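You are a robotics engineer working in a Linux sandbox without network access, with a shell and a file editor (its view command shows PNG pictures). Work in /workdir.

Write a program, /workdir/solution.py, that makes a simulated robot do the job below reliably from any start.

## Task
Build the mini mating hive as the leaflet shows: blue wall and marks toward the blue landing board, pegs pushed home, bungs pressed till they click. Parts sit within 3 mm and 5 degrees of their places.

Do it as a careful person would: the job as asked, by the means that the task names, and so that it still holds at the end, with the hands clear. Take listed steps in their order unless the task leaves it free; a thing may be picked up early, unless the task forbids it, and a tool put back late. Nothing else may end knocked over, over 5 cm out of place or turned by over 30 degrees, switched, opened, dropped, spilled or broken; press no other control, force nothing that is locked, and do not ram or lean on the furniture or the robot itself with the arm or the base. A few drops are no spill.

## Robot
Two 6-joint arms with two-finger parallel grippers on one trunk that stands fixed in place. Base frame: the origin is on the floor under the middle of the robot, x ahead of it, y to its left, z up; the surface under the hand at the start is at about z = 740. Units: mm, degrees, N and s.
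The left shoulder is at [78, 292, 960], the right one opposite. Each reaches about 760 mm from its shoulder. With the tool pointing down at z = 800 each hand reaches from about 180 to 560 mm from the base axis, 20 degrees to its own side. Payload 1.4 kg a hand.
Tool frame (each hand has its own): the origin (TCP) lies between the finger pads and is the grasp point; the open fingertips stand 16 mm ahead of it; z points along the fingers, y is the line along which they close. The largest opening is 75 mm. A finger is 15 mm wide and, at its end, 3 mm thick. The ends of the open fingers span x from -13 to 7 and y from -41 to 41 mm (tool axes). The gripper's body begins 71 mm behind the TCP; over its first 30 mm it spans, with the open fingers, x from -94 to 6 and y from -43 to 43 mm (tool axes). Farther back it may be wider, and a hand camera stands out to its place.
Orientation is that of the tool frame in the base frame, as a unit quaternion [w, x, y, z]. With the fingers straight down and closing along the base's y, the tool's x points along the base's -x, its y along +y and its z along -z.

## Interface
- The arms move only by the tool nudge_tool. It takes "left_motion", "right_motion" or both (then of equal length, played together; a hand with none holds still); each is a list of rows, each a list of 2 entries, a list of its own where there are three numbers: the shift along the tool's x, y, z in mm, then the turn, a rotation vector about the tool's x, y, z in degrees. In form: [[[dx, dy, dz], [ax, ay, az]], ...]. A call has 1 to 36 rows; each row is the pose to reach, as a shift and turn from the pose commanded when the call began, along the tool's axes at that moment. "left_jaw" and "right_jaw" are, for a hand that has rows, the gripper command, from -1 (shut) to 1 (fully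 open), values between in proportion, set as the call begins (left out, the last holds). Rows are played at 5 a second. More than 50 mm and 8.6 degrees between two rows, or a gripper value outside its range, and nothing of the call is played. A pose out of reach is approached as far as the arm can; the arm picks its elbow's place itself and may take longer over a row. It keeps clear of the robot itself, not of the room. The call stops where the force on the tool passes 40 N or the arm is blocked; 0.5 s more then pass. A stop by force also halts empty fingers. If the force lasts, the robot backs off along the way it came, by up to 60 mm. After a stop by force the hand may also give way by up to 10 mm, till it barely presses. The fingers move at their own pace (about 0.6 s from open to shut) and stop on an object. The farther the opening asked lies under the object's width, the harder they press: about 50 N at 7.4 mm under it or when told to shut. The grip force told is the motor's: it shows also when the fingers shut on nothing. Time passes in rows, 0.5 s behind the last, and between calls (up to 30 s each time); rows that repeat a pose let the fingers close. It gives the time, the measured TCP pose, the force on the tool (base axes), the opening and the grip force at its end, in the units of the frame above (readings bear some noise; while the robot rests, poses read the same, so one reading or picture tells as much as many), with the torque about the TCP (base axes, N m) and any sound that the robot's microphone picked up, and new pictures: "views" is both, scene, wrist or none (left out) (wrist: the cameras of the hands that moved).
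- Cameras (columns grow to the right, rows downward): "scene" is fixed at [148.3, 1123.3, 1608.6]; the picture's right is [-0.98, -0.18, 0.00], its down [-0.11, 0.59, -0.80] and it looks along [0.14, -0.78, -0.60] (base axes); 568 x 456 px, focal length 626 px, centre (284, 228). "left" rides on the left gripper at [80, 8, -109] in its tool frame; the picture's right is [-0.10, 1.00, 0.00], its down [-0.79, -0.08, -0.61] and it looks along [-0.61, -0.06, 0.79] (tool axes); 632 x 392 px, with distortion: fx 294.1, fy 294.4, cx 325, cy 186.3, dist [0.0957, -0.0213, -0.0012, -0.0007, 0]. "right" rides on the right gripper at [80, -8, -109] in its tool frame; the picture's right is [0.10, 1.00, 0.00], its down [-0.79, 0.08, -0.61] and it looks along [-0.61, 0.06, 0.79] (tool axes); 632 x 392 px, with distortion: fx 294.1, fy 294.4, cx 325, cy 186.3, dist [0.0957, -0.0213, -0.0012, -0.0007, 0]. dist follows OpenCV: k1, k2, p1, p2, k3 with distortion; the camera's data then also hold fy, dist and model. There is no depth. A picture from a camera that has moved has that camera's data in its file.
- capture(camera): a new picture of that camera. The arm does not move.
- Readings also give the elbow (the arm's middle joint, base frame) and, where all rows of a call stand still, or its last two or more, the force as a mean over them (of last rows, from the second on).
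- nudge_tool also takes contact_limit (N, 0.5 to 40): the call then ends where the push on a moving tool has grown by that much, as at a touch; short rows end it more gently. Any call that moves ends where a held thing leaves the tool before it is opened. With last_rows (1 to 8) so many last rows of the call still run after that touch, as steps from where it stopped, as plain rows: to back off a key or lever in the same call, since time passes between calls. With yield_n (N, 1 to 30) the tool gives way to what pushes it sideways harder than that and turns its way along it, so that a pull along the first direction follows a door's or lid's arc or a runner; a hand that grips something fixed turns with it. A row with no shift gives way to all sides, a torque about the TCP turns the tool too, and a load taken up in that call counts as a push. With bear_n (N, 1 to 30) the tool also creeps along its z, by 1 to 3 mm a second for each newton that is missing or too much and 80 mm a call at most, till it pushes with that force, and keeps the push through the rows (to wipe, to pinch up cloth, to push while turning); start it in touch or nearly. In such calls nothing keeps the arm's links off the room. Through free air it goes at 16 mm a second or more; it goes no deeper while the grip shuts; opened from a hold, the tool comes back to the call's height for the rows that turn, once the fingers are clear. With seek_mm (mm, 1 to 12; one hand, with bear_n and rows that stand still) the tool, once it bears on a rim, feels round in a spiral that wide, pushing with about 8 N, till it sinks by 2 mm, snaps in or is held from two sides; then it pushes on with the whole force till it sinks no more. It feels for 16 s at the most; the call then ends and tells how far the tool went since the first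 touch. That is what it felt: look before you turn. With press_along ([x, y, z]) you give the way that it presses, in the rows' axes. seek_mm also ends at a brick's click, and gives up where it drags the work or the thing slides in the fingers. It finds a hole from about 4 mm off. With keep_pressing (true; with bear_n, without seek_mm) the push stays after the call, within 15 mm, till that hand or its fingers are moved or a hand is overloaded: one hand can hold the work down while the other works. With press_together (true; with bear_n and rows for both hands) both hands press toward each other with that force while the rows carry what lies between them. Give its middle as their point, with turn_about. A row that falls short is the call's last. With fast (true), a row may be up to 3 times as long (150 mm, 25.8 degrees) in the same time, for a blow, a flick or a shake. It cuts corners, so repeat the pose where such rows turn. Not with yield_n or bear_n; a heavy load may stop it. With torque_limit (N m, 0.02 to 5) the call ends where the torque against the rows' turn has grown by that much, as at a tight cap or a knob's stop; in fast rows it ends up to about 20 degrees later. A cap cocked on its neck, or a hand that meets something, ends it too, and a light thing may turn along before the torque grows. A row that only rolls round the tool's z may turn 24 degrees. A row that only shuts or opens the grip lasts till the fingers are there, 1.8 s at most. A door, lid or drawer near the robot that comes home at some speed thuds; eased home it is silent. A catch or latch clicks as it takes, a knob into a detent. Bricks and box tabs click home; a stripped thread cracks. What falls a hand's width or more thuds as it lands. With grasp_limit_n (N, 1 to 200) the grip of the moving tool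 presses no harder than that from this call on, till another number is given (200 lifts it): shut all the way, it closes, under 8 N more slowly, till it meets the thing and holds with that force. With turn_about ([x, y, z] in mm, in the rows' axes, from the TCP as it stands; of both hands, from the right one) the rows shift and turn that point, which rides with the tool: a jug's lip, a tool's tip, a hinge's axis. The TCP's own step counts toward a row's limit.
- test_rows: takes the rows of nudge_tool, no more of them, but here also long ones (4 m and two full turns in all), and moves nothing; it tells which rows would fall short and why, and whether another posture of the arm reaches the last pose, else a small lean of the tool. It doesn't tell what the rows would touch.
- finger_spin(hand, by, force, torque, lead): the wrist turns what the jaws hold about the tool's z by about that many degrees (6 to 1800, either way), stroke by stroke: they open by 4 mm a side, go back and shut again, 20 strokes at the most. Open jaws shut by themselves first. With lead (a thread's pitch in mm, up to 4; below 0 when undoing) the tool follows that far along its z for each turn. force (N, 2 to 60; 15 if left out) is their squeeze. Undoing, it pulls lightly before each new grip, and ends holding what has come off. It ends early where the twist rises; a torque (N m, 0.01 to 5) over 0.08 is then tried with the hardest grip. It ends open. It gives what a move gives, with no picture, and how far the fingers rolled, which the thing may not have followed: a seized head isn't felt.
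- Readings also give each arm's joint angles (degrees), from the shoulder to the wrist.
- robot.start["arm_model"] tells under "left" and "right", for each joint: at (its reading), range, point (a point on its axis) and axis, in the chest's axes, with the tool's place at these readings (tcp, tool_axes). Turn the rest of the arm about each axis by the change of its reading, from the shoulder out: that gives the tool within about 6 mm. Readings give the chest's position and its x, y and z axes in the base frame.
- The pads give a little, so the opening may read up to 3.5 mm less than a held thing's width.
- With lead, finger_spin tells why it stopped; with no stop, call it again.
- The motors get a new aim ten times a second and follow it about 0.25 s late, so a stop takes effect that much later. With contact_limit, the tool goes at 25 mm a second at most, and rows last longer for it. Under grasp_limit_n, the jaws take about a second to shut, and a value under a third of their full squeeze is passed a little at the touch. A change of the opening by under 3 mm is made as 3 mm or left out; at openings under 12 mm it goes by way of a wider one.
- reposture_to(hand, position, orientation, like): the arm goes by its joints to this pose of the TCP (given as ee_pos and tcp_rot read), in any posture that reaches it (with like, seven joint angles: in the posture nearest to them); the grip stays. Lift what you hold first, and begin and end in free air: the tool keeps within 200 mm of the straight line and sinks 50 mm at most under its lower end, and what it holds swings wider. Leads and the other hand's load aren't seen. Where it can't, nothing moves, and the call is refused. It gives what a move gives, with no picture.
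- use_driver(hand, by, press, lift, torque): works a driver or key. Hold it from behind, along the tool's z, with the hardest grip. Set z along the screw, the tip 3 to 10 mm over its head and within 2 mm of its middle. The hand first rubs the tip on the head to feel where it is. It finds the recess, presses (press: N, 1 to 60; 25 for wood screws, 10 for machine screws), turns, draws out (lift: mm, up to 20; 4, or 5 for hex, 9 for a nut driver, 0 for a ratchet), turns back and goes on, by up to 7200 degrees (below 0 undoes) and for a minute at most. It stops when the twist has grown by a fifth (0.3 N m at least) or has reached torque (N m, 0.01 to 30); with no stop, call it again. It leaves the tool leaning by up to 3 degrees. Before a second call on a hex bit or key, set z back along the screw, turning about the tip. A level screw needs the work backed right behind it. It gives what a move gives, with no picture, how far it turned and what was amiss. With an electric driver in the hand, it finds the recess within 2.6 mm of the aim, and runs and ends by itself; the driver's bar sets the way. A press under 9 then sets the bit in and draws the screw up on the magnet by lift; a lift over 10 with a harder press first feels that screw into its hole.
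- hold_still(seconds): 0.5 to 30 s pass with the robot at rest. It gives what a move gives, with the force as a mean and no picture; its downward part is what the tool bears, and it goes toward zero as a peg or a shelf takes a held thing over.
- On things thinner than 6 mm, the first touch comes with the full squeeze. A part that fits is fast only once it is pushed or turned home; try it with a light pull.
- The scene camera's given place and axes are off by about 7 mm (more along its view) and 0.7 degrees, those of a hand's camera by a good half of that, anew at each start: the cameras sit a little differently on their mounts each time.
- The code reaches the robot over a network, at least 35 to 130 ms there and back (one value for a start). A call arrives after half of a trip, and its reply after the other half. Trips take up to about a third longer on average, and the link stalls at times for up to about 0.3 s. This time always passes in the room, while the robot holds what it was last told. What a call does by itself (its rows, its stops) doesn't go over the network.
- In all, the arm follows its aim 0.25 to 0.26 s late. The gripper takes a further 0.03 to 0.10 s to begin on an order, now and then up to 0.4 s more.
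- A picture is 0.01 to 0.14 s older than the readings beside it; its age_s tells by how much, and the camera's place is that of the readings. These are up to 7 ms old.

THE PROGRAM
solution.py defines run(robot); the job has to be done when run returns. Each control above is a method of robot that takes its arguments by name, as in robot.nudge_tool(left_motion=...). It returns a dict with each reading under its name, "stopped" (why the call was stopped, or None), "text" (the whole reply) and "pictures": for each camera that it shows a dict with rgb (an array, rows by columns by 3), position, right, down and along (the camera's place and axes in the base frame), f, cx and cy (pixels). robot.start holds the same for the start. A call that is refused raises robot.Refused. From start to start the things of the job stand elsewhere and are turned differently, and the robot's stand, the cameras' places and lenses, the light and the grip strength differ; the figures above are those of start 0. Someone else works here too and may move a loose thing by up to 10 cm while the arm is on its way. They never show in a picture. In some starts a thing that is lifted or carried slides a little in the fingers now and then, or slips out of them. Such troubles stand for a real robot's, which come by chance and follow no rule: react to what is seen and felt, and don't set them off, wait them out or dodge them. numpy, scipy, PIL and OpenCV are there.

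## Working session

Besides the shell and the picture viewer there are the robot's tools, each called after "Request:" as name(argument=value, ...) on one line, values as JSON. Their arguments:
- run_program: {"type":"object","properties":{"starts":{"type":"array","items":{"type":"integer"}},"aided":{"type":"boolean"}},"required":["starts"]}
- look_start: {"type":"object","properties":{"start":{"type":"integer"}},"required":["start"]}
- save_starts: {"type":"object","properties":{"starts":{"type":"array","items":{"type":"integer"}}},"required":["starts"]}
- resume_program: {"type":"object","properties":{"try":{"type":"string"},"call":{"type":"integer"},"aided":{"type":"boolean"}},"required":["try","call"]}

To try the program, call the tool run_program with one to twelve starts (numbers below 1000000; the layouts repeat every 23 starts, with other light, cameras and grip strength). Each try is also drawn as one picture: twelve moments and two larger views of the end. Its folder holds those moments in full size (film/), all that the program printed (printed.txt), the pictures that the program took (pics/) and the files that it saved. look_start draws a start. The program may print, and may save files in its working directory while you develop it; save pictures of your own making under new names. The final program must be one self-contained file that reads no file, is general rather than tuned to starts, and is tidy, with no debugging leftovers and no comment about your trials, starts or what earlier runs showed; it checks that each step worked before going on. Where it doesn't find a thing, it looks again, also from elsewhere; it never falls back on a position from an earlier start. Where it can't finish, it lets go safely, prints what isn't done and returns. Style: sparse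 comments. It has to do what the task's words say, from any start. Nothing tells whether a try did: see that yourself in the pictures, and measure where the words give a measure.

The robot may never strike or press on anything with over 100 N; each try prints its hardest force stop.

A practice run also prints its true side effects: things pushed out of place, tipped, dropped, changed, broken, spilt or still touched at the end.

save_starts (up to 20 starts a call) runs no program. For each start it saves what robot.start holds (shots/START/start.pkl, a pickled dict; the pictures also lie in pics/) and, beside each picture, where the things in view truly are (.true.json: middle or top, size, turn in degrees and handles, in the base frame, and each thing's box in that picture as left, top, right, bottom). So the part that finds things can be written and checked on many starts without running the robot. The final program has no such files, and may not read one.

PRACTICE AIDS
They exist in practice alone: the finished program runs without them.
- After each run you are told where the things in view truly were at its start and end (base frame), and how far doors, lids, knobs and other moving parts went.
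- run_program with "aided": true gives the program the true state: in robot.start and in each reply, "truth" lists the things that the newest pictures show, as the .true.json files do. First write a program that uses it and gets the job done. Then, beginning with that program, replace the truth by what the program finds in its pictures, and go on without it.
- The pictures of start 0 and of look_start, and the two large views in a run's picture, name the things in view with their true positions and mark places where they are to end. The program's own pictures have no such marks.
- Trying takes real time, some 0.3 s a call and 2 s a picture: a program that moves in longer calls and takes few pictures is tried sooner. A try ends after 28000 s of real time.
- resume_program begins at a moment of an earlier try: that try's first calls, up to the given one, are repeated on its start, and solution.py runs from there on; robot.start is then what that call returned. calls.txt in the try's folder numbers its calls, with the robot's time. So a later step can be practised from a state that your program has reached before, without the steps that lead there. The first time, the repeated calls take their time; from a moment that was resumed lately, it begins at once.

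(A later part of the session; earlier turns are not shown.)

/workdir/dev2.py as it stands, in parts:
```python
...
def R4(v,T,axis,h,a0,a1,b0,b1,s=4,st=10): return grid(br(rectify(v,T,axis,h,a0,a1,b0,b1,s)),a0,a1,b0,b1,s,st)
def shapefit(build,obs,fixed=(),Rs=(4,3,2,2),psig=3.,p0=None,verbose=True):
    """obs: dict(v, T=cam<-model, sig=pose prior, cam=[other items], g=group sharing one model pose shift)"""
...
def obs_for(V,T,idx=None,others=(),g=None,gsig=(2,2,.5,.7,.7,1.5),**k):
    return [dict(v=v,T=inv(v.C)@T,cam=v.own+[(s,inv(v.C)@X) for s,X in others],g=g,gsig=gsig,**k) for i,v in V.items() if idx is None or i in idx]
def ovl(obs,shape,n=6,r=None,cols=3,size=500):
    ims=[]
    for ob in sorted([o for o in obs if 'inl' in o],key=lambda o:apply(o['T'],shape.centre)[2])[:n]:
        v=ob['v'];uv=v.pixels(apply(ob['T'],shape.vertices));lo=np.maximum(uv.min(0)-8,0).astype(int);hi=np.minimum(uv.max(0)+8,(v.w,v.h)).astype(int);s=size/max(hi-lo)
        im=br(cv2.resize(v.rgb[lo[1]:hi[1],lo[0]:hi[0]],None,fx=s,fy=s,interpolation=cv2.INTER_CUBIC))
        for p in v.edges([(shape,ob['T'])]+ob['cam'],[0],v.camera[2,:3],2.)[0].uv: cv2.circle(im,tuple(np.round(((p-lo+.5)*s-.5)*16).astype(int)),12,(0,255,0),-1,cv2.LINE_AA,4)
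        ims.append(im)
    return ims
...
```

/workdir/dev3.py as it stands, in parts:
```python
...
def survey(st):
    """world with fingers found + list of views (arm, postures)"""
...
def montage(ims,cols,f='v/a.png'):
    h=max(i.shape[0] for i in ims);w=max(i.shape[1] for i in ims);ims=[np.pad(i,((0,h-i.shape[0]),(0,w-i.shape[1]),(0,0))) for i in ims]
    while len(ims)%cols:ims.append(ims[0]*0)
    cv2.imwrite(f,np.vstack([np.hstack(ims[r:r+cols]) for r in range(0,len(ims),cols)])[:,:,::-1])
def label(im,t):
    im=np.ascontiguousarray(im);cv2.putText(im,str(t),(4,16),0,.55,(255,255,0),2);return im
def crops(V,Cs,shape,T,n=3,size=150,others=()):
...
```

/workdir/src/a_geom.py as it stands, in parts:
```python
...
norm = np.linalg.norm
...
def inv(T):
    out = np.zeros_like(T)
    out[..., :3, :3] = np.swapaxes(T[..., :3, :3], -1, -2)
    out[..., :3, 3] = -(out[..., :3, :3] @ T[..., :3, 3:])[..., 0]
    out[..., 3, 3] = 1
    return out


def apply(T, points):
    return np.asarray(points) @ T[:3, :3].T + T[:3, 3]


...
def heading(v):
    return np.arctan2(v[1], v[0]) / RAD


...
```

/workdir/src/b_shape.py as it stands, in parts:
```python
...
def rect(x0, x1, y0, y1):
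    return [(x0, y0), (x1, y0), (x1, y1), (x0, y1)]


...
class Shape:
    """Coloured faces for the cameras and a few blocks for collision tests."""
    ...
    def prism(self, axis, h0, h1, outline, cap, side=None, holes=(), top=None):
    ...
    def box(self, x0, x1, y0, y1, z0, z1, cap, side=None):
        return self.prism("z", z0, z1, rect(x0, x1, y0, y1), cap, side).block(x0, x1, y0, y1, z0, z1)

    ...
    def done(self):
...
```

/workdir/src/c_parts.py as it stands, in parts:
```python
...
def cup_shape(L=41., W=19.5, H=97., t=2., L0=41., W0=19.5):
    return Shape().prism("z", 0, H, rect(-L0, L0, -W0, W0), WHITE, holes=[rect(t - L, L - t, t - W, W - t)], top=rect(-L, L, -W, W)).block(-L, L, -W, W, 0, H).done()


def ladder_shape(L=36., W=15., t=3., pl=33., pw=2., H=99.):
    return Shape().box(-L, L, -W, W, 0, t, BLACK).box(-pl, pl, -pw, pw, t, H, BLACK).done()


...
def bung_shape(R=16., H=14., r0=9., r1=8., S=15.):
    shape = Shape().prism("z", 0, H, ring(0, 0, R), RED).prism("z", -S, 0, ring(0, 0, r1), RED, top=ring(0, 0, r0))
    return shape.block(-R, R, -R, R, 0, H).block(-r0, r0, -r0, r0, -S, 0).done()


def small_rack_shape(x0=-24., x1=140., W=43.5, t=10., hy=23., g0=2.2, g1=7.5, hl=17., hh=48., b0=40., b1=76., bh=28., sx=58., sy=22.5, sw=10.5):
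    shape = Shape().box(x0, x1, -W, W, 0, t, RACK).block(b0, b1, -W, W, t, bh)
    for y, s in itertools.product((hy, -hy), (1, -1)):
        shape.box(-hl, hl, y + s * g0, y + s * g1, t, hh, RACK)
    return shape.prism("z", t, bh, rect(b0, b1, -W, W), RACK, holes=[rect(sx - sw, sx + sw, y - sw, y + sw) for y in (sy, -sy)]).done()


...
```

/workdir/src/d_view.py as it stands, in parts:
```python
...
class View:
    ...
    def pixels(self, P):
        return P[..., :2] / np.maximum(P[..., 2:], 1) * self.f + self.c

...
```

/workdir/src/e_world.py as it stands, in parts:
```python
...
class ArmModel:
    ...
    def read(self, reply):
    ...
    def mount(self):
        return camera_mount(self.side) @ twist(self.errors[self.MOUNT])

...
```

```bash
cd /workdir && cat det.py dev3.py small.py cat.py src/z_log.py src/t7.py
```

```text
exec(open('dev3.py').read())
def detect(st,verbose=True):
    W,V=survey(st);I=np.eye(4);B={};rep=[]
    for n,s in dict(floor=floor_shape(),wall_rack=rack_shape(),blue=end_wall_shape(),green=end_wall_shape(GREEN),orange=partition_shape(),long0=long_wall_shape(),long1=long_wall_shape(),
        frame_rack=rack_shape(60,-19,133,10,38,40,52,9,14,33,4),frame0=frame_shape(),frame1=frame_shape(),frame2=frame_shape(),frame3=frame_shape(),leaflet=leaflet_shape(),lid=lid_shape(),cover=cover_shape(),
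        cup=cup_shape(),ladder=ladder_shape(),screen=screen_shape(),small_rack=small_rack_shape(),yellow=slide_shape(),white=slide_shape(WHITE),bung0=bung_shape(),bung1=bung_shape(),peg0=peg_shape(),peg1=peg_shape()).items():B[n]=Body(W,n,s)
    F=B['floor'];t0=time.time()
    for cand in ((2,3,4),(13,11)):
        for i in cand:
            v=V[i];before=W.snapshot();T=Finder(W,[v],[F]).search([(F.shape,I)],(150,-300,755),(800,500,755),ON_TABLE,8.)[0][1]
            if not F.known:F.reset(T,np.array(LYING)*[99,99,0,0,0,30])
            W.constrain(adjoint(inv(F.T))@(F.jacobian()-v.arm.jacobian(True)),untwist(inv(F.T)@T),[7,7,40,9,9,3])
            s=W.observe(v.arm,v)[F][0]
            if s>.7:break
            rep.append(f'FLOORFAIL{i}:{s:.2f}');W.restore(before)
    for i in (2,3,4,13,11,5,14):W.recall(V[i]);W.observe(V[i].arm,V[i])
    LOW,HIGH=np.array(TABLE_LOW,float),np.array(TABLE_HIGH,float);LOW[0]=F.T[0,3]-275
    def stage(group,rest,views=V,spread=np.array(LYING)*4,**k):
        H=Finder(W,views);found=H.search([(b.shape,p) for b,p in group],LOW,HIGH,rest)
        if rest is None:
            sh=group[0][0].shape;found=H.orient(sh,apply(found[0][1],surface_points(sh)[0].mean(0)));spread=np.array(LOOSE)*1.5
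        sh,sc=choose(W,group,found,views,spread);rep.append(f'{group[0][0].name[:7]} {sc:.2f}/{sh:.2f}')
    def allviews():
        for v in V:W.recall(v);W.observe(v.arm,v,[b for b in W.bodies if b.name not in('leaflet',)])
    stage([(B['wall_rack'],I)]+[(B[n],pose([0,33*k,10])) for k,n in enumerate(('blue','green','orange','long0','long1'))],ON_TABLE)
    stage([(B['frame_rack'],I)]+[(B[f'frame{k}'],pose([0,38*k,10])) for k in range(4)],ON_TABLE)
    stage([(B['lid'],I)],ON_TABLE);stage([(B['cover'],I)],ON_TABLE)
    allviews()
    stage([(B['leaflet'],I)],ON_TABLE@pose(R=rx(-33)))
    HIGH[2]-=30
    for n in('cup','ladder','screen','small_rack'):stage([(B[n],I)],ON_TABLE)
    for n in('yellow','bung0','bung1','peg0','peg1','white'):stage([(B[n],I)],None)
    allviews()
    for v in V:W.recall(v);v.C=v.arm.camera();v.own=[(v.arm.shape,inv(v.arm.mount()))]
    if verbose:print(st,round(time.time()-t0),' '.join(rep),flush=True)
    return W,V,B
def ortho(W,V,B,x0=150,x1=760,y0=-520,y1=620,s=.9,z=750):
    X,Y=np.meshgrid(np.arange(x1,x0,-1/s),np.arange(y1,y0,-1/s),indexing='ij');P=np.stack([X,Y,X*0+z],-1);best=np.full(X.shape,-9.);im=np.zeros(X.shape+(3,),np.uint8);who=np.full(X.shape,-1);ov=[]
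    for i,v in enumerate(V):
        Q=apply(inv(v.C),P);uv=v.pixels(Q).astype(np.float32);ok=(cv2.dilate((v.render(v.own)[1]>=0).astype(np.uint8),np.ones((9,9)))==0)&v.valid&~v.behind_hand
        d=v.C[:3,3]-P;n=norm(d,axis=2);sc=np.where((cv2.remap(ok.astype(np.uint8),uv[...,0],uv[...,1],0)>0)&(Q[...,2]>10)&(P[...,0]+d[...,0]*107/d[...,2]>165),d[...,2]/n-n/1500,-9)
        o=br(v.rgb).copy();o=cv2.resize(o,None,fx=2,fy=2);it=[(b.shape,inv(v.C)@b.T) for b in B.values() if b.known and v.may_show(b.shape,inv(v.C)@b.T)]
        for e in v.edges(it+v.own,range(len(it)),v.C[2,:3],2.):
            for p in e.uv:cv2.circle(o,(int(p[0]*2+1),int(p[1]*2+1)),1,(0,255,0),-1)
        m=sc>best;im[m]=cv2.remap(o,uv[...,0]*2+.5,uv[...,1]*2+.5,cv2.INTER_LINEAR)[m];best[m]=sc[m]
    return im
def save(st,W,V,B): pickle.dump(([v.C for v in V],{k:b.T for k,b in B.items()},[a.errors for a in W.arms]),open(f'v/det{st}.pkl','wb'))
if __name__=='__main__':
    for st in map(int,sys.argv[1:]):
        W,V,B=detect(st);save(st,W,V,B);cv2.imwrite(f'v/o{st}.png',label(ortho(W,V,B),st)[:,:,::-1])
exec(open('dev2.py').read())
def survey(st):
    """world with fingers found + list of views (arm, postures)"""
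    run=f'0{11+(st>11)}_start{st}';L=log2(run);W=World();W.arms+=[ArmModel(W,'left'),ArmModel(W,'right')];V=[]
    for o in L[:-1]:
        for a in W.arms:
            r=o['kw'].get(a.name+'_motion')
            if r:a.command=inverse(a.side,forward(a.side,a.command)@twist(np.r_[r[-1][0],r[-1][1]]))
            a.read(o)
        for a in W.arms:
            if a.name in o['pictures']:
                v=View(pic(run,o,a.name));v.arm=a;v.postures=[(b.q,b.play,b.opening) for b in W.arms]
                if o['n']==0:W.find_fingers(a,v)
                V.append(v)
    return W,V
def recall(W,v):
    for a,p in zip(W.arms,v.postures):a.assume(*p)
def truth_bodies(W,st):
    t=truth(st);fl=[.4,.4,.01,.01,.01,.4];B={}
    B['floor']=Body(W,'floor',floor_shape(),flat(t['hive floor'][0])@pose([12.5,0,0]),fl)
    def more():
        for n,k,f in (('screen','floor screen',screen_shape),('cover','inner cover',cover_shape),('cup','feeder cup',cup_shape),('ladder','feeder ladder',ladder_shape)):B[n]=Body(W,n,f(),flat(t[k][0]),fl)
        f2=[.5,.5,.2,.5,.2,.5]
        for i,x in enumerate(t['long side wall']):B[f'long{i}']=Body(W,f'long{i}',long_wall_shape(),flat(x,750),f2)
        for i,x in enumerate(t['mini frame']):B[f'frame{i}']=Body(W,f'frame{i}',frame_shape(),flat(x,750),f2)
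        B['blue']=Body(W,'blue',end_wall_shape(),flat(t['entrance wall'][0],750)@pose([0,3.5,0]),f2)
        B['green']=Body(W,'green',end_wall_shape(GREEN),flat(t['vent wall'][0],750)@pose([0,3.5,0]),f2)
        B['orange']=Body(W,'orange',partition_shape(),flat(t['feeder partition'][0],750),f2)
    return B,more
def calibrated(st):
    W,V=survey(st);B,more=truth_bodies(W,st)
    for v in [V[2],V[3],V[4],V[11],V[12],V[13]]:recall(W,v);W.observe(v.arm,v)
    more()
    for v in V:recall(W,v);v.res=W.observe(v.arm,v)
    for v in V:recall(W,v);v.res=W.observe(v.arm,v);v.C=v.arm.camera();v.own=[(v.arm.shape,inv(v.arm.mount()))]
    return W,V,B
def montage(ims,cols,f='v/a.png'):
    h=max(i.shape[0] for i in ims);w=max(i.shape[1] for i in ims);ims=[np.pad(i,((0,h-i.shape[0]),(0,w-i.shape[1]),(0,0))) for i in ims]
    while len(ims)%cols:ims.append(ims[0]*0)
    cv2.imwrite(f,np.vstack([np.hstack(ims[r:r+cols]) for r in range(0,len(ims),cols)])[:,:,::-1])
def label(im,t):
    im=np.ascontiguousarray(im);cv2.putText(im,str(t),(4,16),0,.55,(255,255,0),2);return im
def crops(V,Cs,shape,T,n=3,size=150,others=()):
    c=apply(T,shape.centre);R=[]
    for v,C in zip(V,Cs):
        P=apply(inv(C),c);uv=v.pixels(P)
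        if P[2]<40 or not(15<uv[0]<v.w-15 and 15<uv[1]<300):continue
        own=[(v.arm.shape,inv(v.arm.mount()))]
        if v.render(own)[1][int(uv[1]),int(uv[0])]<0:R.append((norm(P),v,C,uv,P[2],own))
    ims=[]
    for _,v,C,uv,z,own in sorted(R,key=lambda r:r[0])[:n]:
        r=(shape.radius+8)*v.f/z;s=size/(2*r);M=np.array([[s,0,size/2-s*uv[0]],[0,s,size/2-s*uv[1]]]);im=br(cv2.warpAffine(v.rgb,M,(size,size),flags=cv2.INTER_CUBIC))
        for p in v.edges([(shape,inv(C)@T)]+own+[(a,inv(C)@b) for a,b in others],[0],C[2,:3],max(1.2,5/s))[0].uv:cv2.circle(im,tuple(np.round((M@np.r_[p,1])*16).astype(int)),10,(0,255,0),-1,cv2.LINE_AA,4)
        ims.append(im)
    return np.hstack(ims+[np.zeros((size,size,3),np.uint8)]*(n-len(ims)))
exec(open('dev3.py').read())
ims=[];n=int(sys.argv[1]);size=int(sys.argv[2])
for st in map(int,sys.argv[4:]):
    W,V=survey(st);Cs,T,er=pickle.load(open(f'v/det{st}.pkl','rb'))
    for a,e in zip(W.arms,er):a.errors=e
    for k,s in dict(yellow=slide_shape(),white=slide_shape(WHITE),bung0=bung_shape(),bung1=bung_shape(),peg0=peg_shape(),peg1=peg_shape()).items():ims.append(label(crops(V,Cs,s,T[k],n,size),f'{st}{k[0]}'))
montage(ims,int(sys.argv[3]))
import sys,cv2,numpy as np
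cv2.imwrite('v/a.png',np.vstack([cv2.imread(f'v/o{s}.png') for s in sys.argv[1:]]))

import pickle, time


class Logged:
    def __init__(self, robot):
        self.robot, self.n, self.file, self.start = robot, 0, open("log.pk", "wb"), robot.start
        self.note("start", {}, robot.start)

    def note(self, name, kw, o):
        o = dict(o)
        o["pictures"] = {k: {a: b for a, b in p.items() if a != "rgb"} for k, p in o.get("pictures", {}).items()}
        o.update(n=self.n, call=name, kw=kw)
        pickle.dump(o, self.file)
        self.file.flush()

    def __getattr__(self, name):
        f = getattr(self.robot, name)
        if name == "Refused":
            return f

        def call(*a, **kw):
            o = f(*a, **kw)
            self.n += 1
            self.note(name, kw, o)
            return o
        return call
def ori(yaw=0,pitch=0,lean=0): return rz(yaw)@ry(-pitch)@rx(lean)@DOWN
SURVEY=[(380,120,0),(460,120,90),(260,-60,30),(260,240,30),(260,360,-30),(420,480,-60),(460,480,-90),(460,360,-60),(500,240,-120)]
def run(robot):
    robot=Logged(robot);W=World();AA=[ArmModel(W,'left'),ArmModel(W,'right')];o=robot.start
    for A in AA:A.read(o);A.c=A.q.copy()
    def go(A,T,**kw):
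        g=inverse(A.side,T);n=int(max(np.abs(g-A.c).max()/11,gap(T,forward(A.side,A.c))[0]/50))+3
        c=[A.c+(g-A.c)*(1-np.cos(np.pi*min(k,n)/n))/2 for k in range(1,n+2)]
        C=forward(A.side,A.c);rows=[untwist(inv(C)@forward(A.side,x)) for x in c];kw[A.name+'_motion']=[[r[:3].tolist(),r[3:].tolist()] for r in rows];A.c=g
        o=robot.nudge_tool(fast=True,**kw)
        if o['stopped']:print(o['text'])
        for B in AA:B.read(o)
    park=lambda A:pose([230,560*A.side,1010],ori(55*A.side))
    go(AA[1],park(AA[1]))
    for A in AA:
        for x,y,yaw in SURVEY:go(A,pose([x,y*A.side,965],ori(yaw*A.side)),views='wrist')
        go(A,park(A))
    robot.capture(camera='scene')
```

```bash
cd /workdir && cat dev2.py && ls runs | tail -40 && ls v | head -80 && cat mont.py up.py && nproc && free -m
```

```text
import sys,pickle,json,inspect,time,os
os.environ['OPENBLAS_NUM_THREADS']='1'
for f in ('a_geom','b_shape','c_parts','d_view','e_world','f_find'):exec(compile(open(f'src/{f}.py').read(),f,'exec'))
np.set_printoptions(precision=2,suppress=True,linewidth=200)
_L={}
def log(run):
    if run not in _L:_L[run]=pickle.load(open(f'runs/{run}/log.pkl','rb'))
    return _L[run]
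def start(s): return pickle.load(open(f'shots/{s}/start.pkl','rb'))
def truth(start):
    T={}
    for t in json.load(open(f'shots/{start%23}/pics/000_scene.true.json'))['things']:T.setdefault(t['name'],[]).append(t)
    return T
def defaults(f): return {k:v.default for k,v in inspect.signature(f).parameters.items()}
def overlay(v,items,scale=2,col=(0,255,0),up=None):
    im=cv2.resize(v.rgb,None,fx=scale,fy=scale,interpolation=cv2.INTER_CUBIC)
    for s in v.edges(items,range(len(items)),v.camera[2,:3],3. if scale<2.5 else 2.):
        for p in s.uv: cv2.circle(im,tuple(np.round(((p+.5)*scale-.5)*16).astype(int)),8,col,-1,cv2.LINE_AA,4)
    return im
def rectify(v,T,axis,h,a0,a1,b0,b1,s=4):
    A,B=np.meshgrid(np.arange(a0*s,a1*s+1)/s,np.arange(b1*s,b0*s-1,-1)/s);P=np.stack([A,B,A*0+h],-1)[...,AXIS_ORDER[axis]]
    uv=v.pixels(apply(T,P)).astype(np.float32);return cv2.remap(v.rgb,uv[...,0],uv[...,1],cv2.INTER_CUBIC)
def br(im,g=.7): return (255*(im/255)**g).astype(np.uint8)
exec('def grid'+open('dev.py').read().split('def grid')[1].split('PLY=')[0].replace('rgb=False','rgb=True'))
def R4(v,T,axis,h,a0,a1,b0,b1,s=4,st=10): return grid(br(rectify(v,T,axis,h,a0,a1,b0,b1,s)),a0,a1,b0,b1,s,st)
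def shapefit(build,obs,fixed=(),Rs=(4,3,2,2),psig=3.,p0=None,verbose=True):
    """obs: dict(v, T=cam<-model, sig=pose prior, cam=[other items], g=group sharing one model pose shift)"""
    p0=dict(p0 or defaults(build));p=dict(p0);keys=[k for k in p if k not in fixed and isinstance(p[k],(int,float))];n=len(keys)
    gs={}
    for ob in obs: ob.setdefault('g',id(ob));gs.setdefault(ob['g'],len(gs));ob['x']=np.zeros(6);ob.setdefault('T0',ob['T'])
    N=n+6*len(gs);Y=np.zeros(N);pr=np.r_[[psig]*n,np.zeros(N-n)]
    for ob in obs:k=n+6*gs[ob['g']];pr[k:k+6]=ob.get('gsig',(3,3,3,2,2,2));ob['k']=k
    for R in Rs:
        sh=build(**p);dV=np.stack([(build(**{**p,k:p[k]+.01}).vertices-sh.vertices)/.01 for k in keys]+[sh.vertices*0],-1)[...,:n];data=[]
        for ob in obs:
            v=ob['v'];k=ob['k'];T=ob['T']=ob['T0']@twist(Y[k:k+6]+ob['x']);e=v.edges([(sh,T)]+ob.get('cam',[]),[0],v.camera[2,:3],3.)[0]
            if len(e)<8:continue
            J=v.jacobian(e,T);E=sh.edges[e.index];t=e.share[:,None,None];K=np.zeros((len(e),N));K[:,:n]=np.einsum('ni,nik->nk',J[:,:3],dV[E[:,0]]*(1-t)+dV[E[:,1]]*t);K[:,k:k+6]=J
            data.append([ob,v.scan(e,R),J,K,np.zeros(6)])
        y=np.zeros(N)
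        for s in (R*.7,R*.5,R*.35,R*.35):
            H=np.diag(1/pr**2);b=-Y/pr**2;back=[]
            for ob,sc,J,K,x in data:
                Pi=np.diag(1/np.square(ob.get('sig',(.5,.5,.5,.15,.15,.15))));ex=J@x+K@y;d,w=nearest_steps(sc,ex,max(s,1));r=d-ex;c=max(s*.5,.4);ww=w/(c*c+r*r)/5
                A=np.linalg.inv(J.T*ww@J+Pi);B=J.T*ww@K;e=J.T@(ww*d)-Pi@ob['x'];H+=K.T*ww@K-B.T@A@B;b+=K.T@(ww*d)-B.T@A@e;back.append((A,B,e));ob['inl']=((abs(r)<.8)&(w>0)).mean()
            y=np.linalg.solve(H,b)
            for D,(A,B,e) in zip(data,back):D[4]=A@(e-B@y)
        for D in data:D[0]['x']=D[0]['x']+D[4]
        Y+=y
        for i,k in enumerate(keys):p[k]=p0[k]+Y[i]
    for ob in obs:ob['T']=ob['T0']@twist(Y[ob['k']:ob['k']+6]+ob['x'])
    sd=np.sqrt(np.diag(np.linalg.inv(H)))
    if verbose:print(' '.join(f'{k}={p[k]:.2f}'+(f'(±{s:.1f})' if s>.15 else '') for k,s in zip(keys,sd)));print('inl',np.percentile([ob['inl'] for ob in obs if 'inl' in ob],[0,25,50,75,100]),len(data))
    return p
def flat(t,z=740): return pose([*t['centre'][:2],z],rz(t['yaw']))
def replay(run,st,add=None,verbose=False,passes=1):
    """calibrates on the floor; returns world and (index, arm, view, camera pose) for each picture"""
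    W=World();W.arms+=[ArmModel(W,'left'),ArmModel(W,'right')];s=start(st);A={a.name:a for a in W.arms}
    for a in W.arms:a.read(s)
    for a in W.arms:W.find_fingers(a,View(s['pictures'][a.name]))
    Body(W,'floor',floor_shape(),flat(truth(st)['hive floor'][0])@pose([12.5,0,0]),[.3,.3,.01,.01,.01,.3])
    if add:add(W)
    for p in range(passes):
      out={}
      for i,o in enumerate(log(run)):
        for a in W.arms:a.read(o)
        for h,pic in o['pictures'].items():
            if h=='scene':continue
            v=View(pic);c0=A[h].camera();t=time.time();r=W.observe(A[h],v);v.C=A[h].camera();v.arm=A[h];v.own=[(A[h].shape,inv(A[h].mount()))];v.tools={a.name:a.T for a in W.arms};out[i if h==o.get('hand',h) else (i,h)]=v
            if verbose:print(i,h[0],untwist(inv(c0)@v.C),{b.name:(round(float(x[0]),2),x[1]) for b,x in r.items()},round(time.time()-t,2))
    return W,out
def obs_for(V,T,idx=None,others=(),g=None,gsig=(2,2,.5,.7,.7,1.5),**k):
    return [dict(v=v,T=inv(v.C)@T,cam=v.own+[(s,inv(v.C)@X) for s,X in others],g=g,gsig=gsig,**k) for i,v in V.items() if idx is None or i in idx]
def ovl(obs,shape,n=6,r=None,cols=3,size=500):
    ims=[]
    for ob in sorted([o for o in obs if 'inl' in o],key=lambda o:apply(o['T'],shape.centre)[2])[:n]:
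        v=ob['v'];uv=v.pixels(apply(ob['T'],shape.vertices));lo=np.maximum(uv.min(0)-8,0).astype(int);hi=np.minimum(uv.max(0)+8,(v.w,v.h)).astype(int);s=size/max(hi-lo)
        im=br(cv2.resize(v.rgb[lo[1]:hi[1],lo[0]:hi[0]],None,fx=s,fy=s,interpolation=cv2.INTER_CUBIC))
        for p in v.edges([(shape,ob['T'])]+ob['cam'],[0],v.camera[2,:3],2.)[0].uv: cv2.circle(im,tuple(np.round(((p-lo+.5)*s-.5)*16).astype(int)),12,(0,255,0),-1,cv2.LINE_AA,4)
        ims.append(im)
    return ims
def log2(run,pics=False):
    L=[];f=open(f'runs/{run}/log.pk','rb')
    while True:
        try:L.append(pickle.load(f))
        except EOFError:break
    import glob
    for cam in ('left','right','scene'):
        fs=sorted(glob.glob(f'runs/{run}/pics/*_{cam}.png'),key=lambda x:int(os.path.basename(x).split('_')[0]));ps=[o['pictures'][cam] for o in L if cam in o['pictures']]
        for p,x in zip(ps,fs if len(fs)<=len(ps)+1 else fs[-len(ps):]):p['file']=x
    return L
def pic(run,o,cam):
    return dict(o['pictures'][cam],rgb=np.ascontiguousarray(cv2.imread(o['pictures'][cam]['file'])[:,:,::-1]))
def plot(series,w=420,h=330,title=''):
    im=np.full((h,w,3),255,np.uint8);X=np.concatenate([s[0] for s in series]);Y=np.concatenate([s[1] for s in series]);x0,x1,y0,y1=X.min(),X.max(),Y.min(),Y.max()
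    f=lambda x,y:(int(35+(x-x0)/(x1-x0+1e-9)*(w-45)),int(h-20-(y-y0)/(y1-y0+1e-9)*(h-40)))
    for lo,hi,ax in((x0,x1,0),(y0,y1,1)):
        st=10**np.floor(np.log10((hi-lo)/2+1e-9));st*=1 if (hi-lo)/st<8 else 2 if (hi-lo)/st<14 else 5
        for t in np.arange(np.ceil(lo/st),hi/st)*st:
            a,b=(f(t,y0),f(t,y1)) if ax==0 else (f(x0,t),f(x1,t));cv2.line(im,a,b,(220,220,220));cv2.putText(im,f'{t:.3g}',(a[0]-10,h-5) if ax==0 else (0,a[1]+4),0,.38,(0,0,0),1,cv2.LINE_AA)
    for s,c in zip(series,[(200,0,0),(0,0,220),(0,150,0),(200,120,0),(150,0,150),(0,150,150)]*3):
        p=[f(*z) for z in zip(s[0],s[1])]
        if len(s)<3:
            for a,b in zip(p,p[1:]):cv2.line(im,a,b,c,1,cv2.LINE_AA)
        for a in p:cv2.circle(im,a,2,c,-1)
    cv2.putText(im,title,(40,14),0,.5,(0,0,0),1,cv2.LINE_AA);return im

_Body=Body
def Body(W,name,shape,T=None,spread=None):
    b=_Body(W,name,shape)
    if T is not None:b.reset(T,spread)
    return b
002_start1
004_start0
005_start1
006_start15
006_start21
006_start35
006_start36
007_start36
008_start1
008_start15
008_start21
009_start1
009_start7
010_start1
010_start15
011_start0
011_start1
011_start10
011_start11
011_start2
011_start3
011_start4
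011_start5
011_start6
011_start7
011_start8
011_start9
012_start12
012_start13
012_start14
012_start15
012_start16
012_start17
012_start18
012_start19
012_start20
012_start21
012_start22
D.npy
a.png
b.png
det0.pkl
det15.pkl
m0.png
m1.png
o0.png
o15.png
import sys,pickle,cv2,numpy as np
run=sys.argv[1];idx=[int(i) for i in sys.argv[2].split(',')];s=float(sys.argv[3]);cols=int(sys.argv[4])
L=pickle.load(open(f'runs/{run}/log.pkl','rb'))
ims=[]
for i in idx:
    im=L[i]['pictures'][L[i]['hand']]['rgb'][:,:,::-1]
    if len(sys.argv)>5:
        x0,y0,x1,y1=map(int,sys.argv[5:9]); im=im[y0:y1,x0:x1]
    im=cv2.resize(im,None,fx=s,fy=s,interpolation=cv2.INTER_CUBIC);cv2.putText(im,str(i),(5,20),0,.7,(0,255,255),2);ims.append(im)
while len(ims)%cols:ims.append(ims[0]*0)
cv2.imwrite('v/a.png',np.vstack([np.hstack(ims[r:r+cols]) for r in range(0,len(ims),cols)]))
import sys,cv2
src,dst=sys.argv[1:3]
im=cv2.imread(src)
s=float(sys.argv[3]) if len(sys.argv)>3 else 2
if len(sys.argv)>4:
    x0,y0,x1,y1=map(int,sys.argv[4:8]); im=im[y0:y1,x0:x1]
cv2.imwrite(dst,cv2.resize(im,None,fx=s,fy=s,interpolation=cv2.INTER_CUBIC))
2
               total        used        free      shared  buff/cache   available
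Mem:            3984         343        3290          13         574        3641
Swap:              0           0           0
```

View /workdir/start0/pics/000_scene.png

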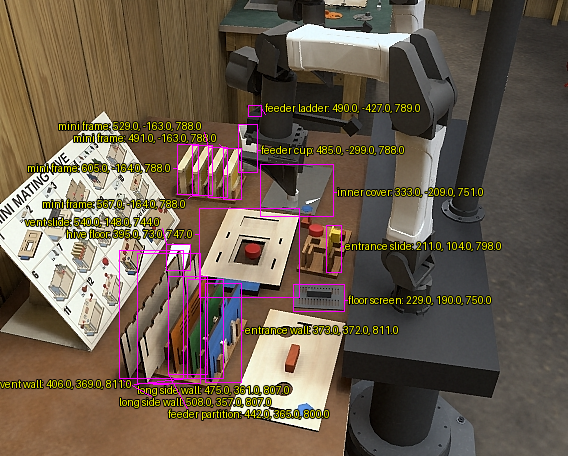

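```bash
cd /workdir && (python3 det.py 0 1 2 3 4 5 6 7 8 9 10 11 > v/d1.txt 2>&1 & python3 det.py 12 13 14 15 16 17 18 19 20 21 22 > v/d2.txt 2>&1; wait); cat v/d1.txt v/d2.txt | sed 's/wall_ra/wr/;s/frame_r/fr/;s/leaflet/lf/;s/small_r/sr/;s/ladder/lad/;s/screen/scr/;s/yellow/y/;s/white/w/;s/bung/b/g;s/peg/p/g;s/0\././g'
```

```text
0 20 FLOORFAIL2:.51 wr .11/.75 fr .24/.74 lid .72/.85 cover .48/.93 lf .28/.51 cup .57/.50 lad .48/.70 scr .50/.85 sr .21/.46 y .26/.78 b0 1.22/.89 b1 .93/.77 p0 .98/.76 p1 .62/.54 w 1.78/.85
1 19 wr .14/.76 fr .26/.79 lid .64/.88 cover .46/.92 lf .36/.54 cup .54/.72 lad .45/.69 scr .58/.95 sr .18/.54 y .35/.75 b0 .98/.55 b1 .82/.56 p0 .13/.23 p1 .07/.18 w .71/.30
2 20 wr .17/.80 fr .20/.77 lid .75/.88 cover .53/.92 lf .31/.52 cup .60/.63 lad .38/.70 scr .56/.95 sr .26/.51 y .36/.85 b0 .93/.54 b1 1.08/.62 p0 1.13/.90 p1 .54/.48 w .72/.18
3 24 wr .11/.73 fr .25/.84 lid .71/.88 cover .49/.94 lf .35/.47 cup .60/.70 lad .41/.78 scr .47/.94 sr .24/.16 y 1.62/.88 b0 1.17/.79 b1 1.02/.77 p0 .78/.71 p1 .71/.77 w .68/.28
4 22 wr .15/.77 fr .29/.79 lid .73/.86 cover .49/.93 lf .33/.57 cup .53/.65 lad .50/.79 scr .62/.93 sr .22/.40 y .55/.72 b0 1.02/.60 b1 .69/.74 p0 .33/.60 p1 .13/.49 w .65/.10
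5 20 wr .11/.77 fr .29/.75 lid .76/.88 cover .46/.92 lf .30/.79 cup .54/.67 lad .48/.75 scr .60/.94 sr .27/.33 y 1.02/.88 b0 .81/.84 b1 .75/.76 p0 1.20/.87 p1 .95/.82 w 1.46/.84
6 24 wr .13/.70 fr .27/.77 lid .69/.83 cover .45/.93 lf .40/.76 cup .52/.68 lad .50/.66 scr .61/.85 sr .22/.21 y 1.12/.64 b0 .94/.68 b1 .89/.57 p0 1.22/.78 p1 .83/.88 w .95/.03
7 22 wr .15/.75 fr .23/.76 lid .75/.85 cover .49/.91 lf .35/.61 cup .57/.67 lad .52/.51 scr .53/.90 sr .27/.49 y .44/.71 b0 1.13/.59 b1 .85/.73 p0 .80/.82 p1 .11/.30 w 1.00/.03
8 23 wr .13/.74 fr .27/.77 lid .74/.85 cover .48/.93 lf .21/.47 cup .52/.64 lad .45/.58 scr .58/.92 sr .31/.54 y .48/.66 b0 .83/.64 b1 .50/.41 p0 1.07/.84 p1 .10/.22 w .24/.00
9 24 wr .10/.73 fr .23/.76 lid .70/.87 cover .55/.93 lf .42/.74 cup .58/.64 lad .51/.77 scr .53/.96 sr .28/.57 y 1.31/.75 b0 .97/.72 b1 .99/.63 p0 .37/.19 p1 .61/.50 w .66/.46
10 26 wr .11/.74 fr .27/.79 lid .68/.89 cover .46/.95 lf .38/.64 cup .60/.64 lad .51/.78 scr .56/.96 sr .20/.17 y 1.02/.61 b0 1.09/.72 b1 1.02/.68 p0 1.01/.82 p1 .38/.28 w .44/.32
11 22 wr .15/.75 fr .25/.73 lid .77/.83 cover .52/.92 lf .34/.77 cup .59/.65 lad .52/.70 scr .62/.89 sr .21/.56 y .44/.77 b0 .97/.70 b1 1.12/.51 p0 .61/.71 p1 .61/.40 w .72/.19
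12 21 wr .17/.78 fr .27/.80 lid .74/.86 cover .53/.92 lf .29/.63 cup .59/.71 lad .40/.78 scr .55/.80 sr .25/.27 y 1.74/.91 b0 .94/.49 b1 .83/.83 p0 .93/.81 p1 .45/.42 w 1.19/.12
13 20 wr .08/.73 fr .27/.72 lid .73/.89 cover .48/.92 lf .33/.59 cup .53/.62 lad .42/.63 scr .40/.92 sr .24/.49 y .44/.76 b0 1.08/.74 b1 1.12/.74 p0 1.13/.80 p1 .45/.12 w .67/.51
14 23 wr .11/.72 fr .24/.82 lid .63/.87 cover .47/.95 lf .40/.52 cup .59/.66 lad .49/.82 scr .55/.90 sr .21/.11 y .39/.76 b0 1.05/.75 b1 1.06/.71 p0 .68/.70 p1 .04/.15 w .80/.47
15 22 wr .18/.78 fr .29/.82 lid .71/.83 cover .52/.92 lf .28/.63 cup .56/.66 lad .47/.70 scr .68/.88 sr .32/.58 y 1.93/.94 b0 1.23/.77 b1 .97/.76 p0 1.21/.84 p1 .86/.49 w .71/.04
16 21 wr .18/.75 fr .25/.80 lid .67/.83 cover .48/.93 lf .34/.64 cup .62/.67 lad .46/.68 scr .45/.07 sr .32/.34 y 1.22/.80 b0 1.05/.67 b1 .72/.85 p0 1.16/.86 p1 1.17/.67 w .85/.08
17 23 wr .13/.78 fr .21/.78 lid .74/.84 cover .49/.93 lf .28/.68 cup .50/.67 lad .51/.65 scr .55/.92 sr .24/.23 y .53/.69 b0 1.13/.82 b1 .74/.69 p0 1.04/.81 p1 .44/.34 w .96/.03
18 23 wr .12/.71 fr .25/.71 lid .71/.88 cover .49/.88 lf .30/.66 cup .61/.65 lad .46/.74 scr .58/.95 sr .19/.28 y 1.79/.91 b0 1.26/.82 b1 .47/.37 p0 .82/.78 p1 .30/.28 w .76/.50
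19 23 FLOORFAIL2:.36 wr .12/.74 fr .21/.82 lid .52/.87 cover .47/.91 lf .35/.46 cup .56/.64 lad .46/.67 scr .58/.93 sr .24/.46 y 2.02/.71 b0 1.13/.67 b1 1.04/.66 p0 1.30/.87 p1 .19/.12 w .62/.07
20 23 wr .11/.72 fr .24/.77 lid .61/.83 cover .49/.93 lf .26/.58 cup .58/.65 lad .42/.75 scr .61/.92 sr .21/.15 y .83/.94 b0 1.23/.80 b1 1.11/.66 p0 1.20/.82 p1 1.02/.83 w .94/.07
21 22 wr .14/.78 fr .25/.84 lid .64/.90 cover .53/.91 lf .33/.58 cup .60/.74 lad .48/.81 scr .55/.94 sr .33/.46 y .48/.70 b0 .92/.47 b1 1.07/.69 p0 1.10/.81 p1 .94/.81 w .64/.11
22 26 wr .10/.72 fr .26/.70 lid .73/.91 cover .51/.90 lf .26/.50 cup .54/.57 lad .44/.70 scr .53/.96 sr .24/.20 y 1.05/.37 b0 1.20/.80 b1 .79/.55 p0 1.04/.75 p1 .27/.11 w .76/.43
```

```bash
cd /workdir && cat >> dev3.py <<'EOF'
def load(st):
    W,V=survey(st);Cs,T,er=pickle.load(open(f'v/det{st}.pkl','rb'))
    for a,e in zip(W.arms,er):a.errors=e
    for v,C in zip(V,Cs):v.C=C;v.own=[(v.arm.shape,inv(v.arm.mount()))]
    return W,V,T
EOF
cat > g1.py <<'EOF'
exec(open('dev3.py').read())
ims=[]
for st in (0,1,8,15):
    W,V,T=load(st);ims.append(label(crops(V,[v.C for v in V],small_rack_shape(),T['small_rack'],3,440),st))
montage(ims,1)
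EOF
rm -f v/a.png; python3 g1.py
```

```text
(no output)
```

View /workdir/v/a.png

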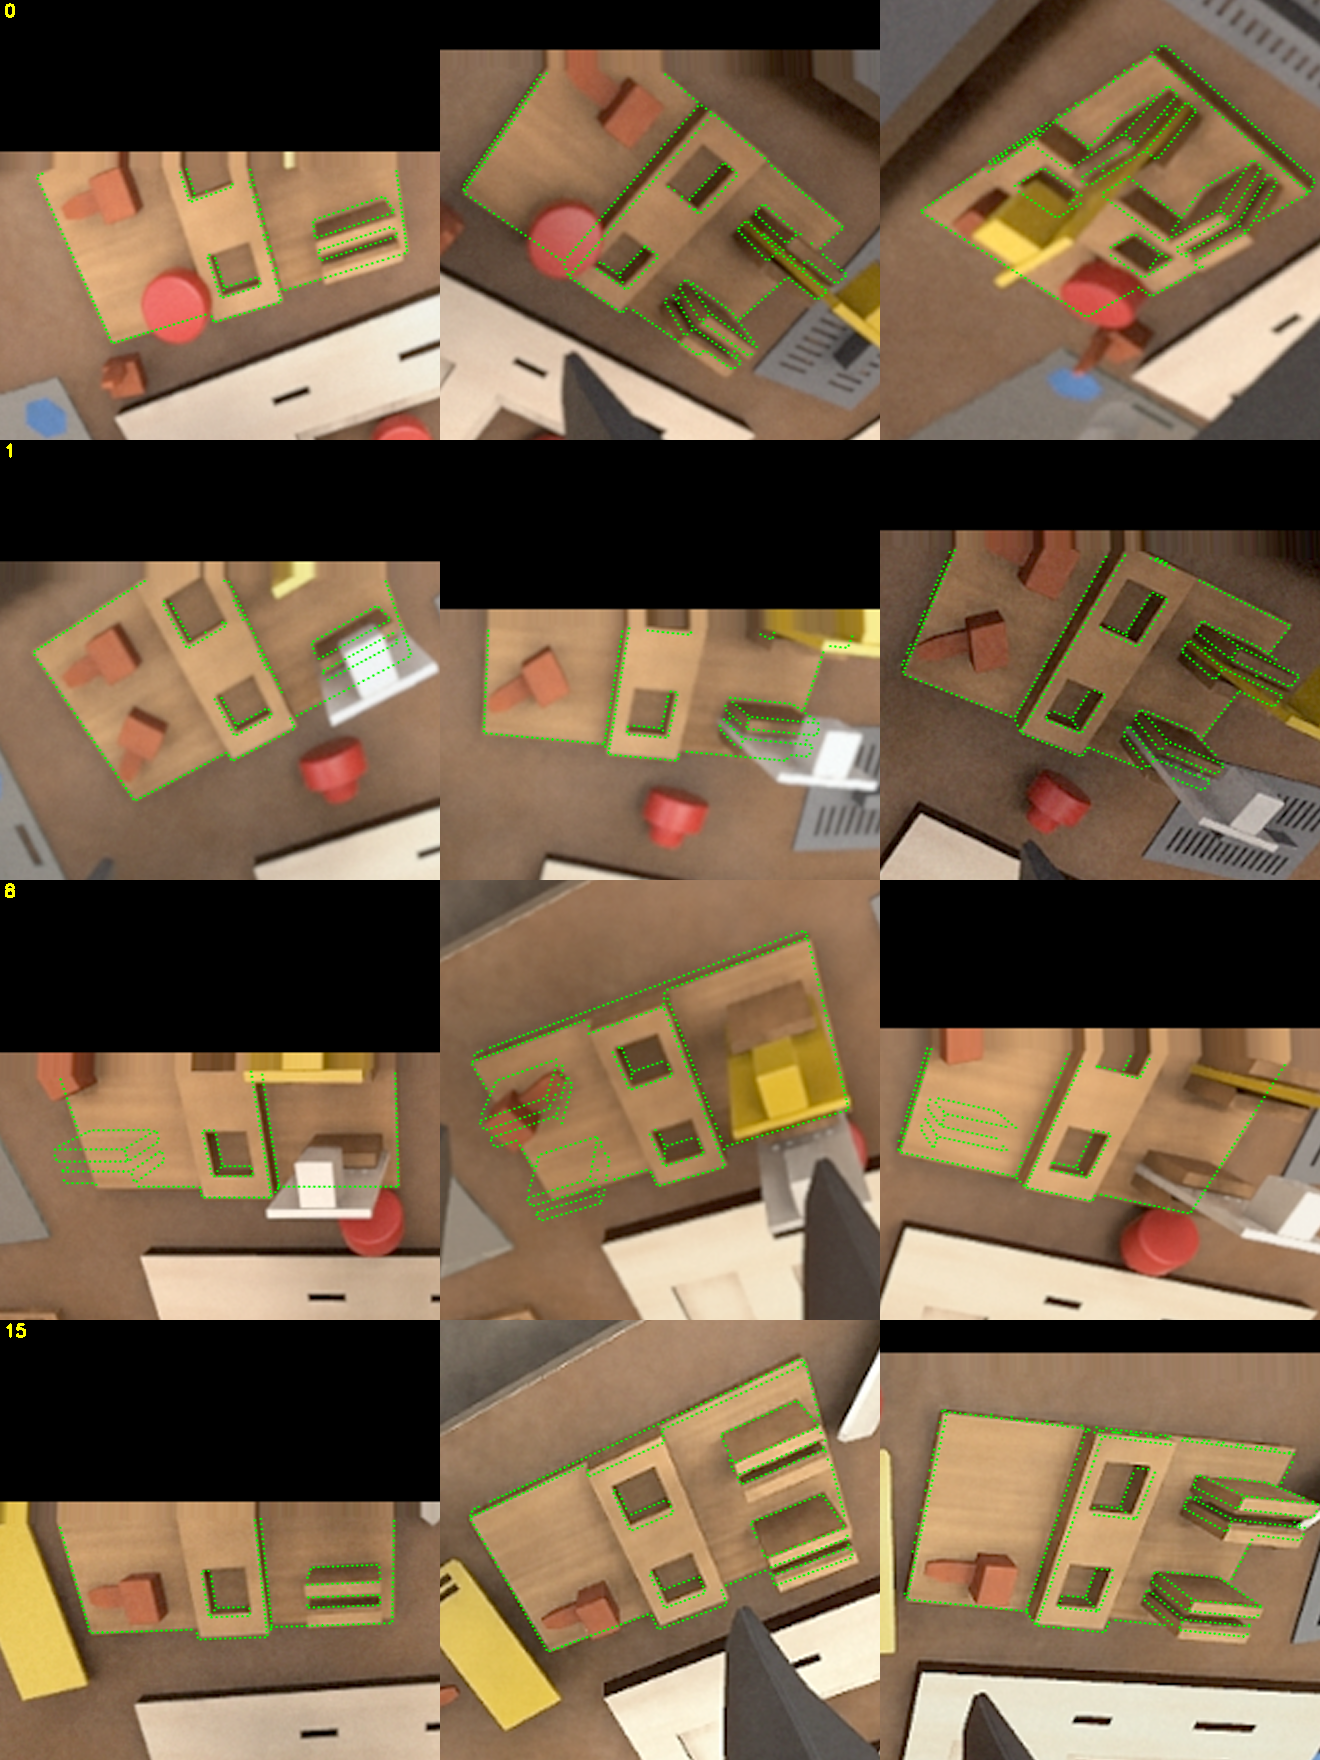

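```bash
cd /workdir && cat > g2.py <<'EOF'
exec(open('dev3.py').read())
def srack(x0=-24., x1=140., W=43.5, t=10., y0=26., y1=-20., g0=2.2, g1=7.5, g2=7.5, hl=17., hh=48., h2=48., b0=40., b1=76., bh=28., bw=43.5, sx=58., sy=22.5, sw=10.5):
    shape = Shape().box(x0, x1, -W, W, 0, t, RACK)
    for y in (y0,y1):
        shape.box(-hl, hl, y + g0, y + g1, t, hh, RACK).box(-hl, hl, y - g0, y - g2, t, h2, RACK)
    return shape.prism("z", t, bh, rect(b0, b1, -bw, bw), RACK, holes=[rect(sx - sw, sx + sw, y - sw, y + sw) for y in (sy, -sy)]).done()
W,V,T=load(15)
print(T['small_rack'][:3,3],heading(T['small_rack'][:3,0]))
ims=[]
for v in V:
    P=apply(inv(v.C)@T['small_rack'],[0,0,30]);uv=v.pixels(P)
    if P[2]>30 and 0<uv[0]<v.w and 0<uv[1]<300:
        print(V.index(v),P,apply(inv(T['small_rack']),v.C[:3,3]))
        ims.append(label(R4(v,inv(v.C)@T['small_rack'],'z',48,-40,40,-50,50,5),V.index(v)))
montage(ims[:6],3)
EOF
rm -f v/a.png; python3 g2.py
```

```text
[332.64 120.57 740.  ] -92.40612193255431
0 [-374.02  -64.84  399.61] [-377.23 -211.66  371.59]
1 [199.08 -96.23 303.24] [212.6  -80.54 328.6 ]
2 [   4.86 -153.63  267.58] [-11.36 -44.42 335.17]
3 [ 128.99 -122.77  291.28] [ 74.01 114.21 343.1 ]
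4 [133.08   9.41 377.59] [ 223.4  -139.19  331.81]
5 [-128.07 -117.01  301.46] [ -78.58 -150.7   333.46]
6 [-154.96   15.59  407.6 ] [-278.58 -156.62  327.09]
7 [-248.72   92.47  461.17] [-438.46   24.6   330.4 ]
8 [-117.62  166.26  519.56] [-456.98   98.56  334.76]
9 [-227.04   -2.36  387.59] [-326.98   71.49  329.59]
10 [-83.76  21.85 407.54] [-206.32  195.12  334.86]
11 [ 245.39 -146.8   286.84] [254.76 -24.16 343.94]
13 [101.96 -80.69 299.3 ] [  27.26 -138.66  324.14]
15 [359.51 119.38 493.18] [ 528.2  -116.9   336.71]
18 [331.19 156.89 532.4 ] [556.25 114.13 338.72]
19 [-43.9  176.24 543.88] [428.68 226.4  336.22]
```

View /workdir/v/a.png

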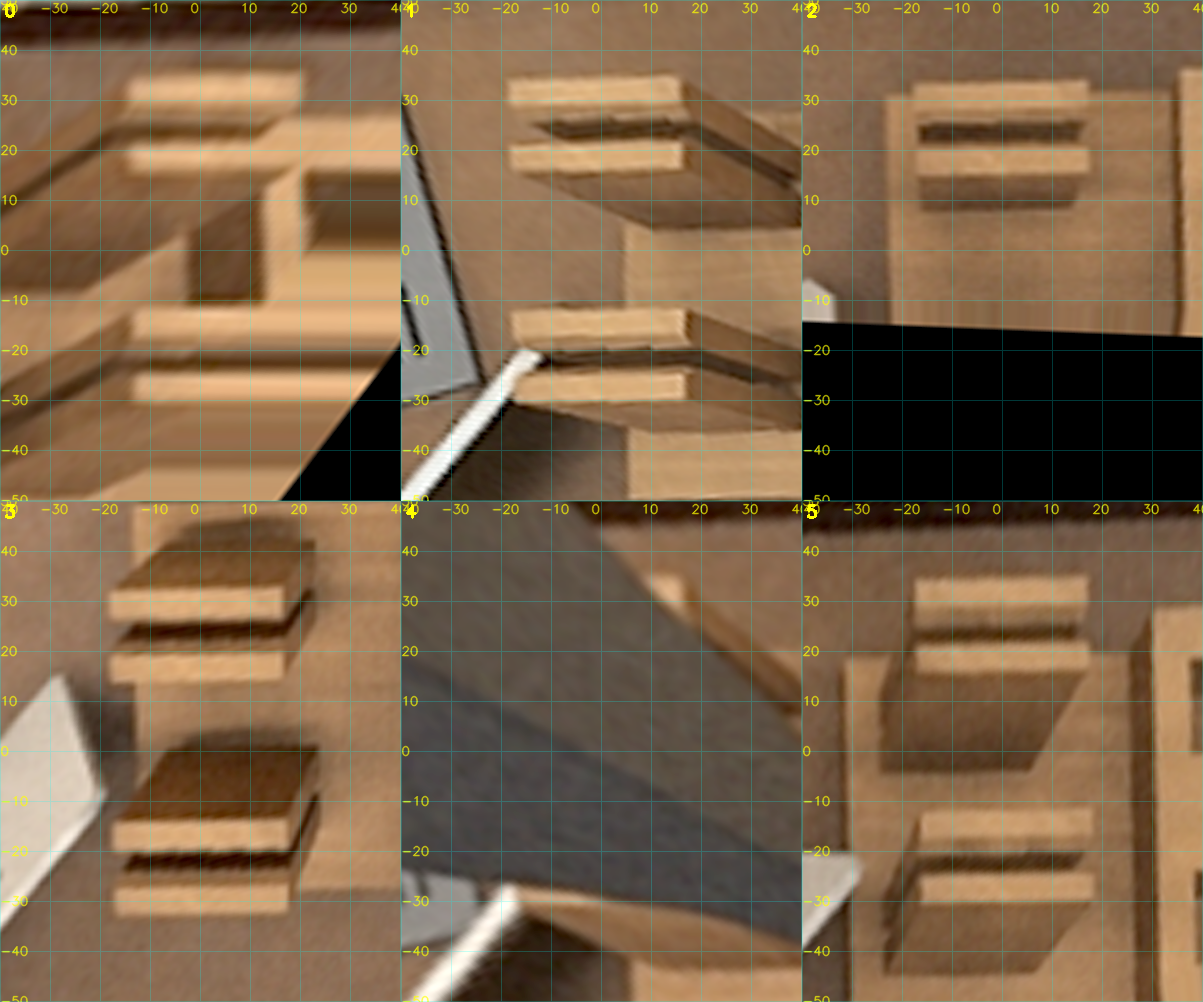

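```bash
cd /workdir && cat > g3.py <<'EOF'
exec(open('dev3.py').read())
def srack(x0=-24., x1=140., W=43.5, W2=43.5, t=10., y0=24.5, y1=-20.5, g0=3.5, g1=9.5, hl=17., hh=50., b0=40., b1=76., bh=28., bw=43.5, sx=58., sy=22.5,sy2=22.5, sw=10.5):
    shape = Shape().box(x0, x1, -W2, W, 0, t, RACK)
    for y in (y0,y1):
        shape.box(-hl, hl, y + g0, y + g1, t, hh, RACK).box(-hl, hl, y - g0, y - g1, t, hh, RACK)
    return shape.prism("z", t, bh, rect(b0, b1, -bw, bw), RACK, holes=[rect(sx - sw, sx + sw, y - sw, y + sw) for y in (sy, -sy2)]).done()
D={st:load(st) for st in (15,0,9,11,21,2)}
def obs(name,sts,dmax=420,**k):
    o=[]
    for st in sts:
        W,V,T=D[st]
        o+=obs_for({i:v for i,v in enumerate(V) if norm(v.C[:3,3]-T[name][:3,3])<dmax},T[name],g=(st,name),sig=(.7,.7,.7,.2,.2,.2),**k)
    return o
o=obs('small_rack',[15,0],gsig=(2,2,.1,.1,.1,1.5));p=shapefit(srack,o,Rs=(4,3,3,2,2));ims=ovl(o,srack(**p),3,size=400)
o=obs('cup',D,gsig=(2,2,.1,.1,.1,1.5));p=shapefit(cup_shape,o,Rs=(4,3,3,2,2));ims+=ovl(o,cup_shape(**p),3,size=400)
o=obs('ladder',D,gsig=(2,2,.1,.1,.1,1.5));p=shapefit(ladder_shape,o,Rs=(4,3,3,2,2));ims+=ovl(o,ladder_shape(**p),3,size=400)
o=obs('bung0',D,gsig=(2,2,2,3,3,1.5))+obs('bung1',D,gsig=(2,2,2,3,3,1.5));p=shapefit(bung_shape,o,Rs=(3,3,2,2));ims+=ovl(o,bung_shape(**p),3,size=400)
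montage(ims,4)
EOF
rm -f v/a.png; python3 g3.py
```

```text
x0=-24.12(±0.2) x1=140.13(±0.3) W=43.64(±0.2) W2=43.79(±0.2) t=9.76(±0.5) y0=25.98(±0.2) y1=-19.99(±0.2) g0=3.81 g1=9.01 hl=17.07 hh=50.29(±0.4) b0=39.97(±0.2) b1=76.03(±0.2) bh=25.18(±0.5) bw=43.99 sx=58.00(±0.2) sy=22.97(±0.2) sy2=22.95(±0.2) sw=10.51
inl [0.71 0.81 0.85 0.86 0.97] 9
L=40.40 W=17.95 H=98.52(±0.3) t=-0.02 L0=40.34(±0.2) W0=19.06(±0.2)
inl [0.66 0.77 0.86 0.9  1.  ] 16
L=36.94(±0.2) W=15.71 t=2.31(±0.5) pl=33.23 pw=2.02 H=98.96(±0.4)
inl [0.73 0.79 0.84 0.91 0.99] 20
R=16.58 H=14.13(±0.2) r0=9.75(±0.3) r1=8.39(±0.2) S=12.15(±0.3)
inl [0.57 0.78 0.86 0.92 1.  ] 53
```

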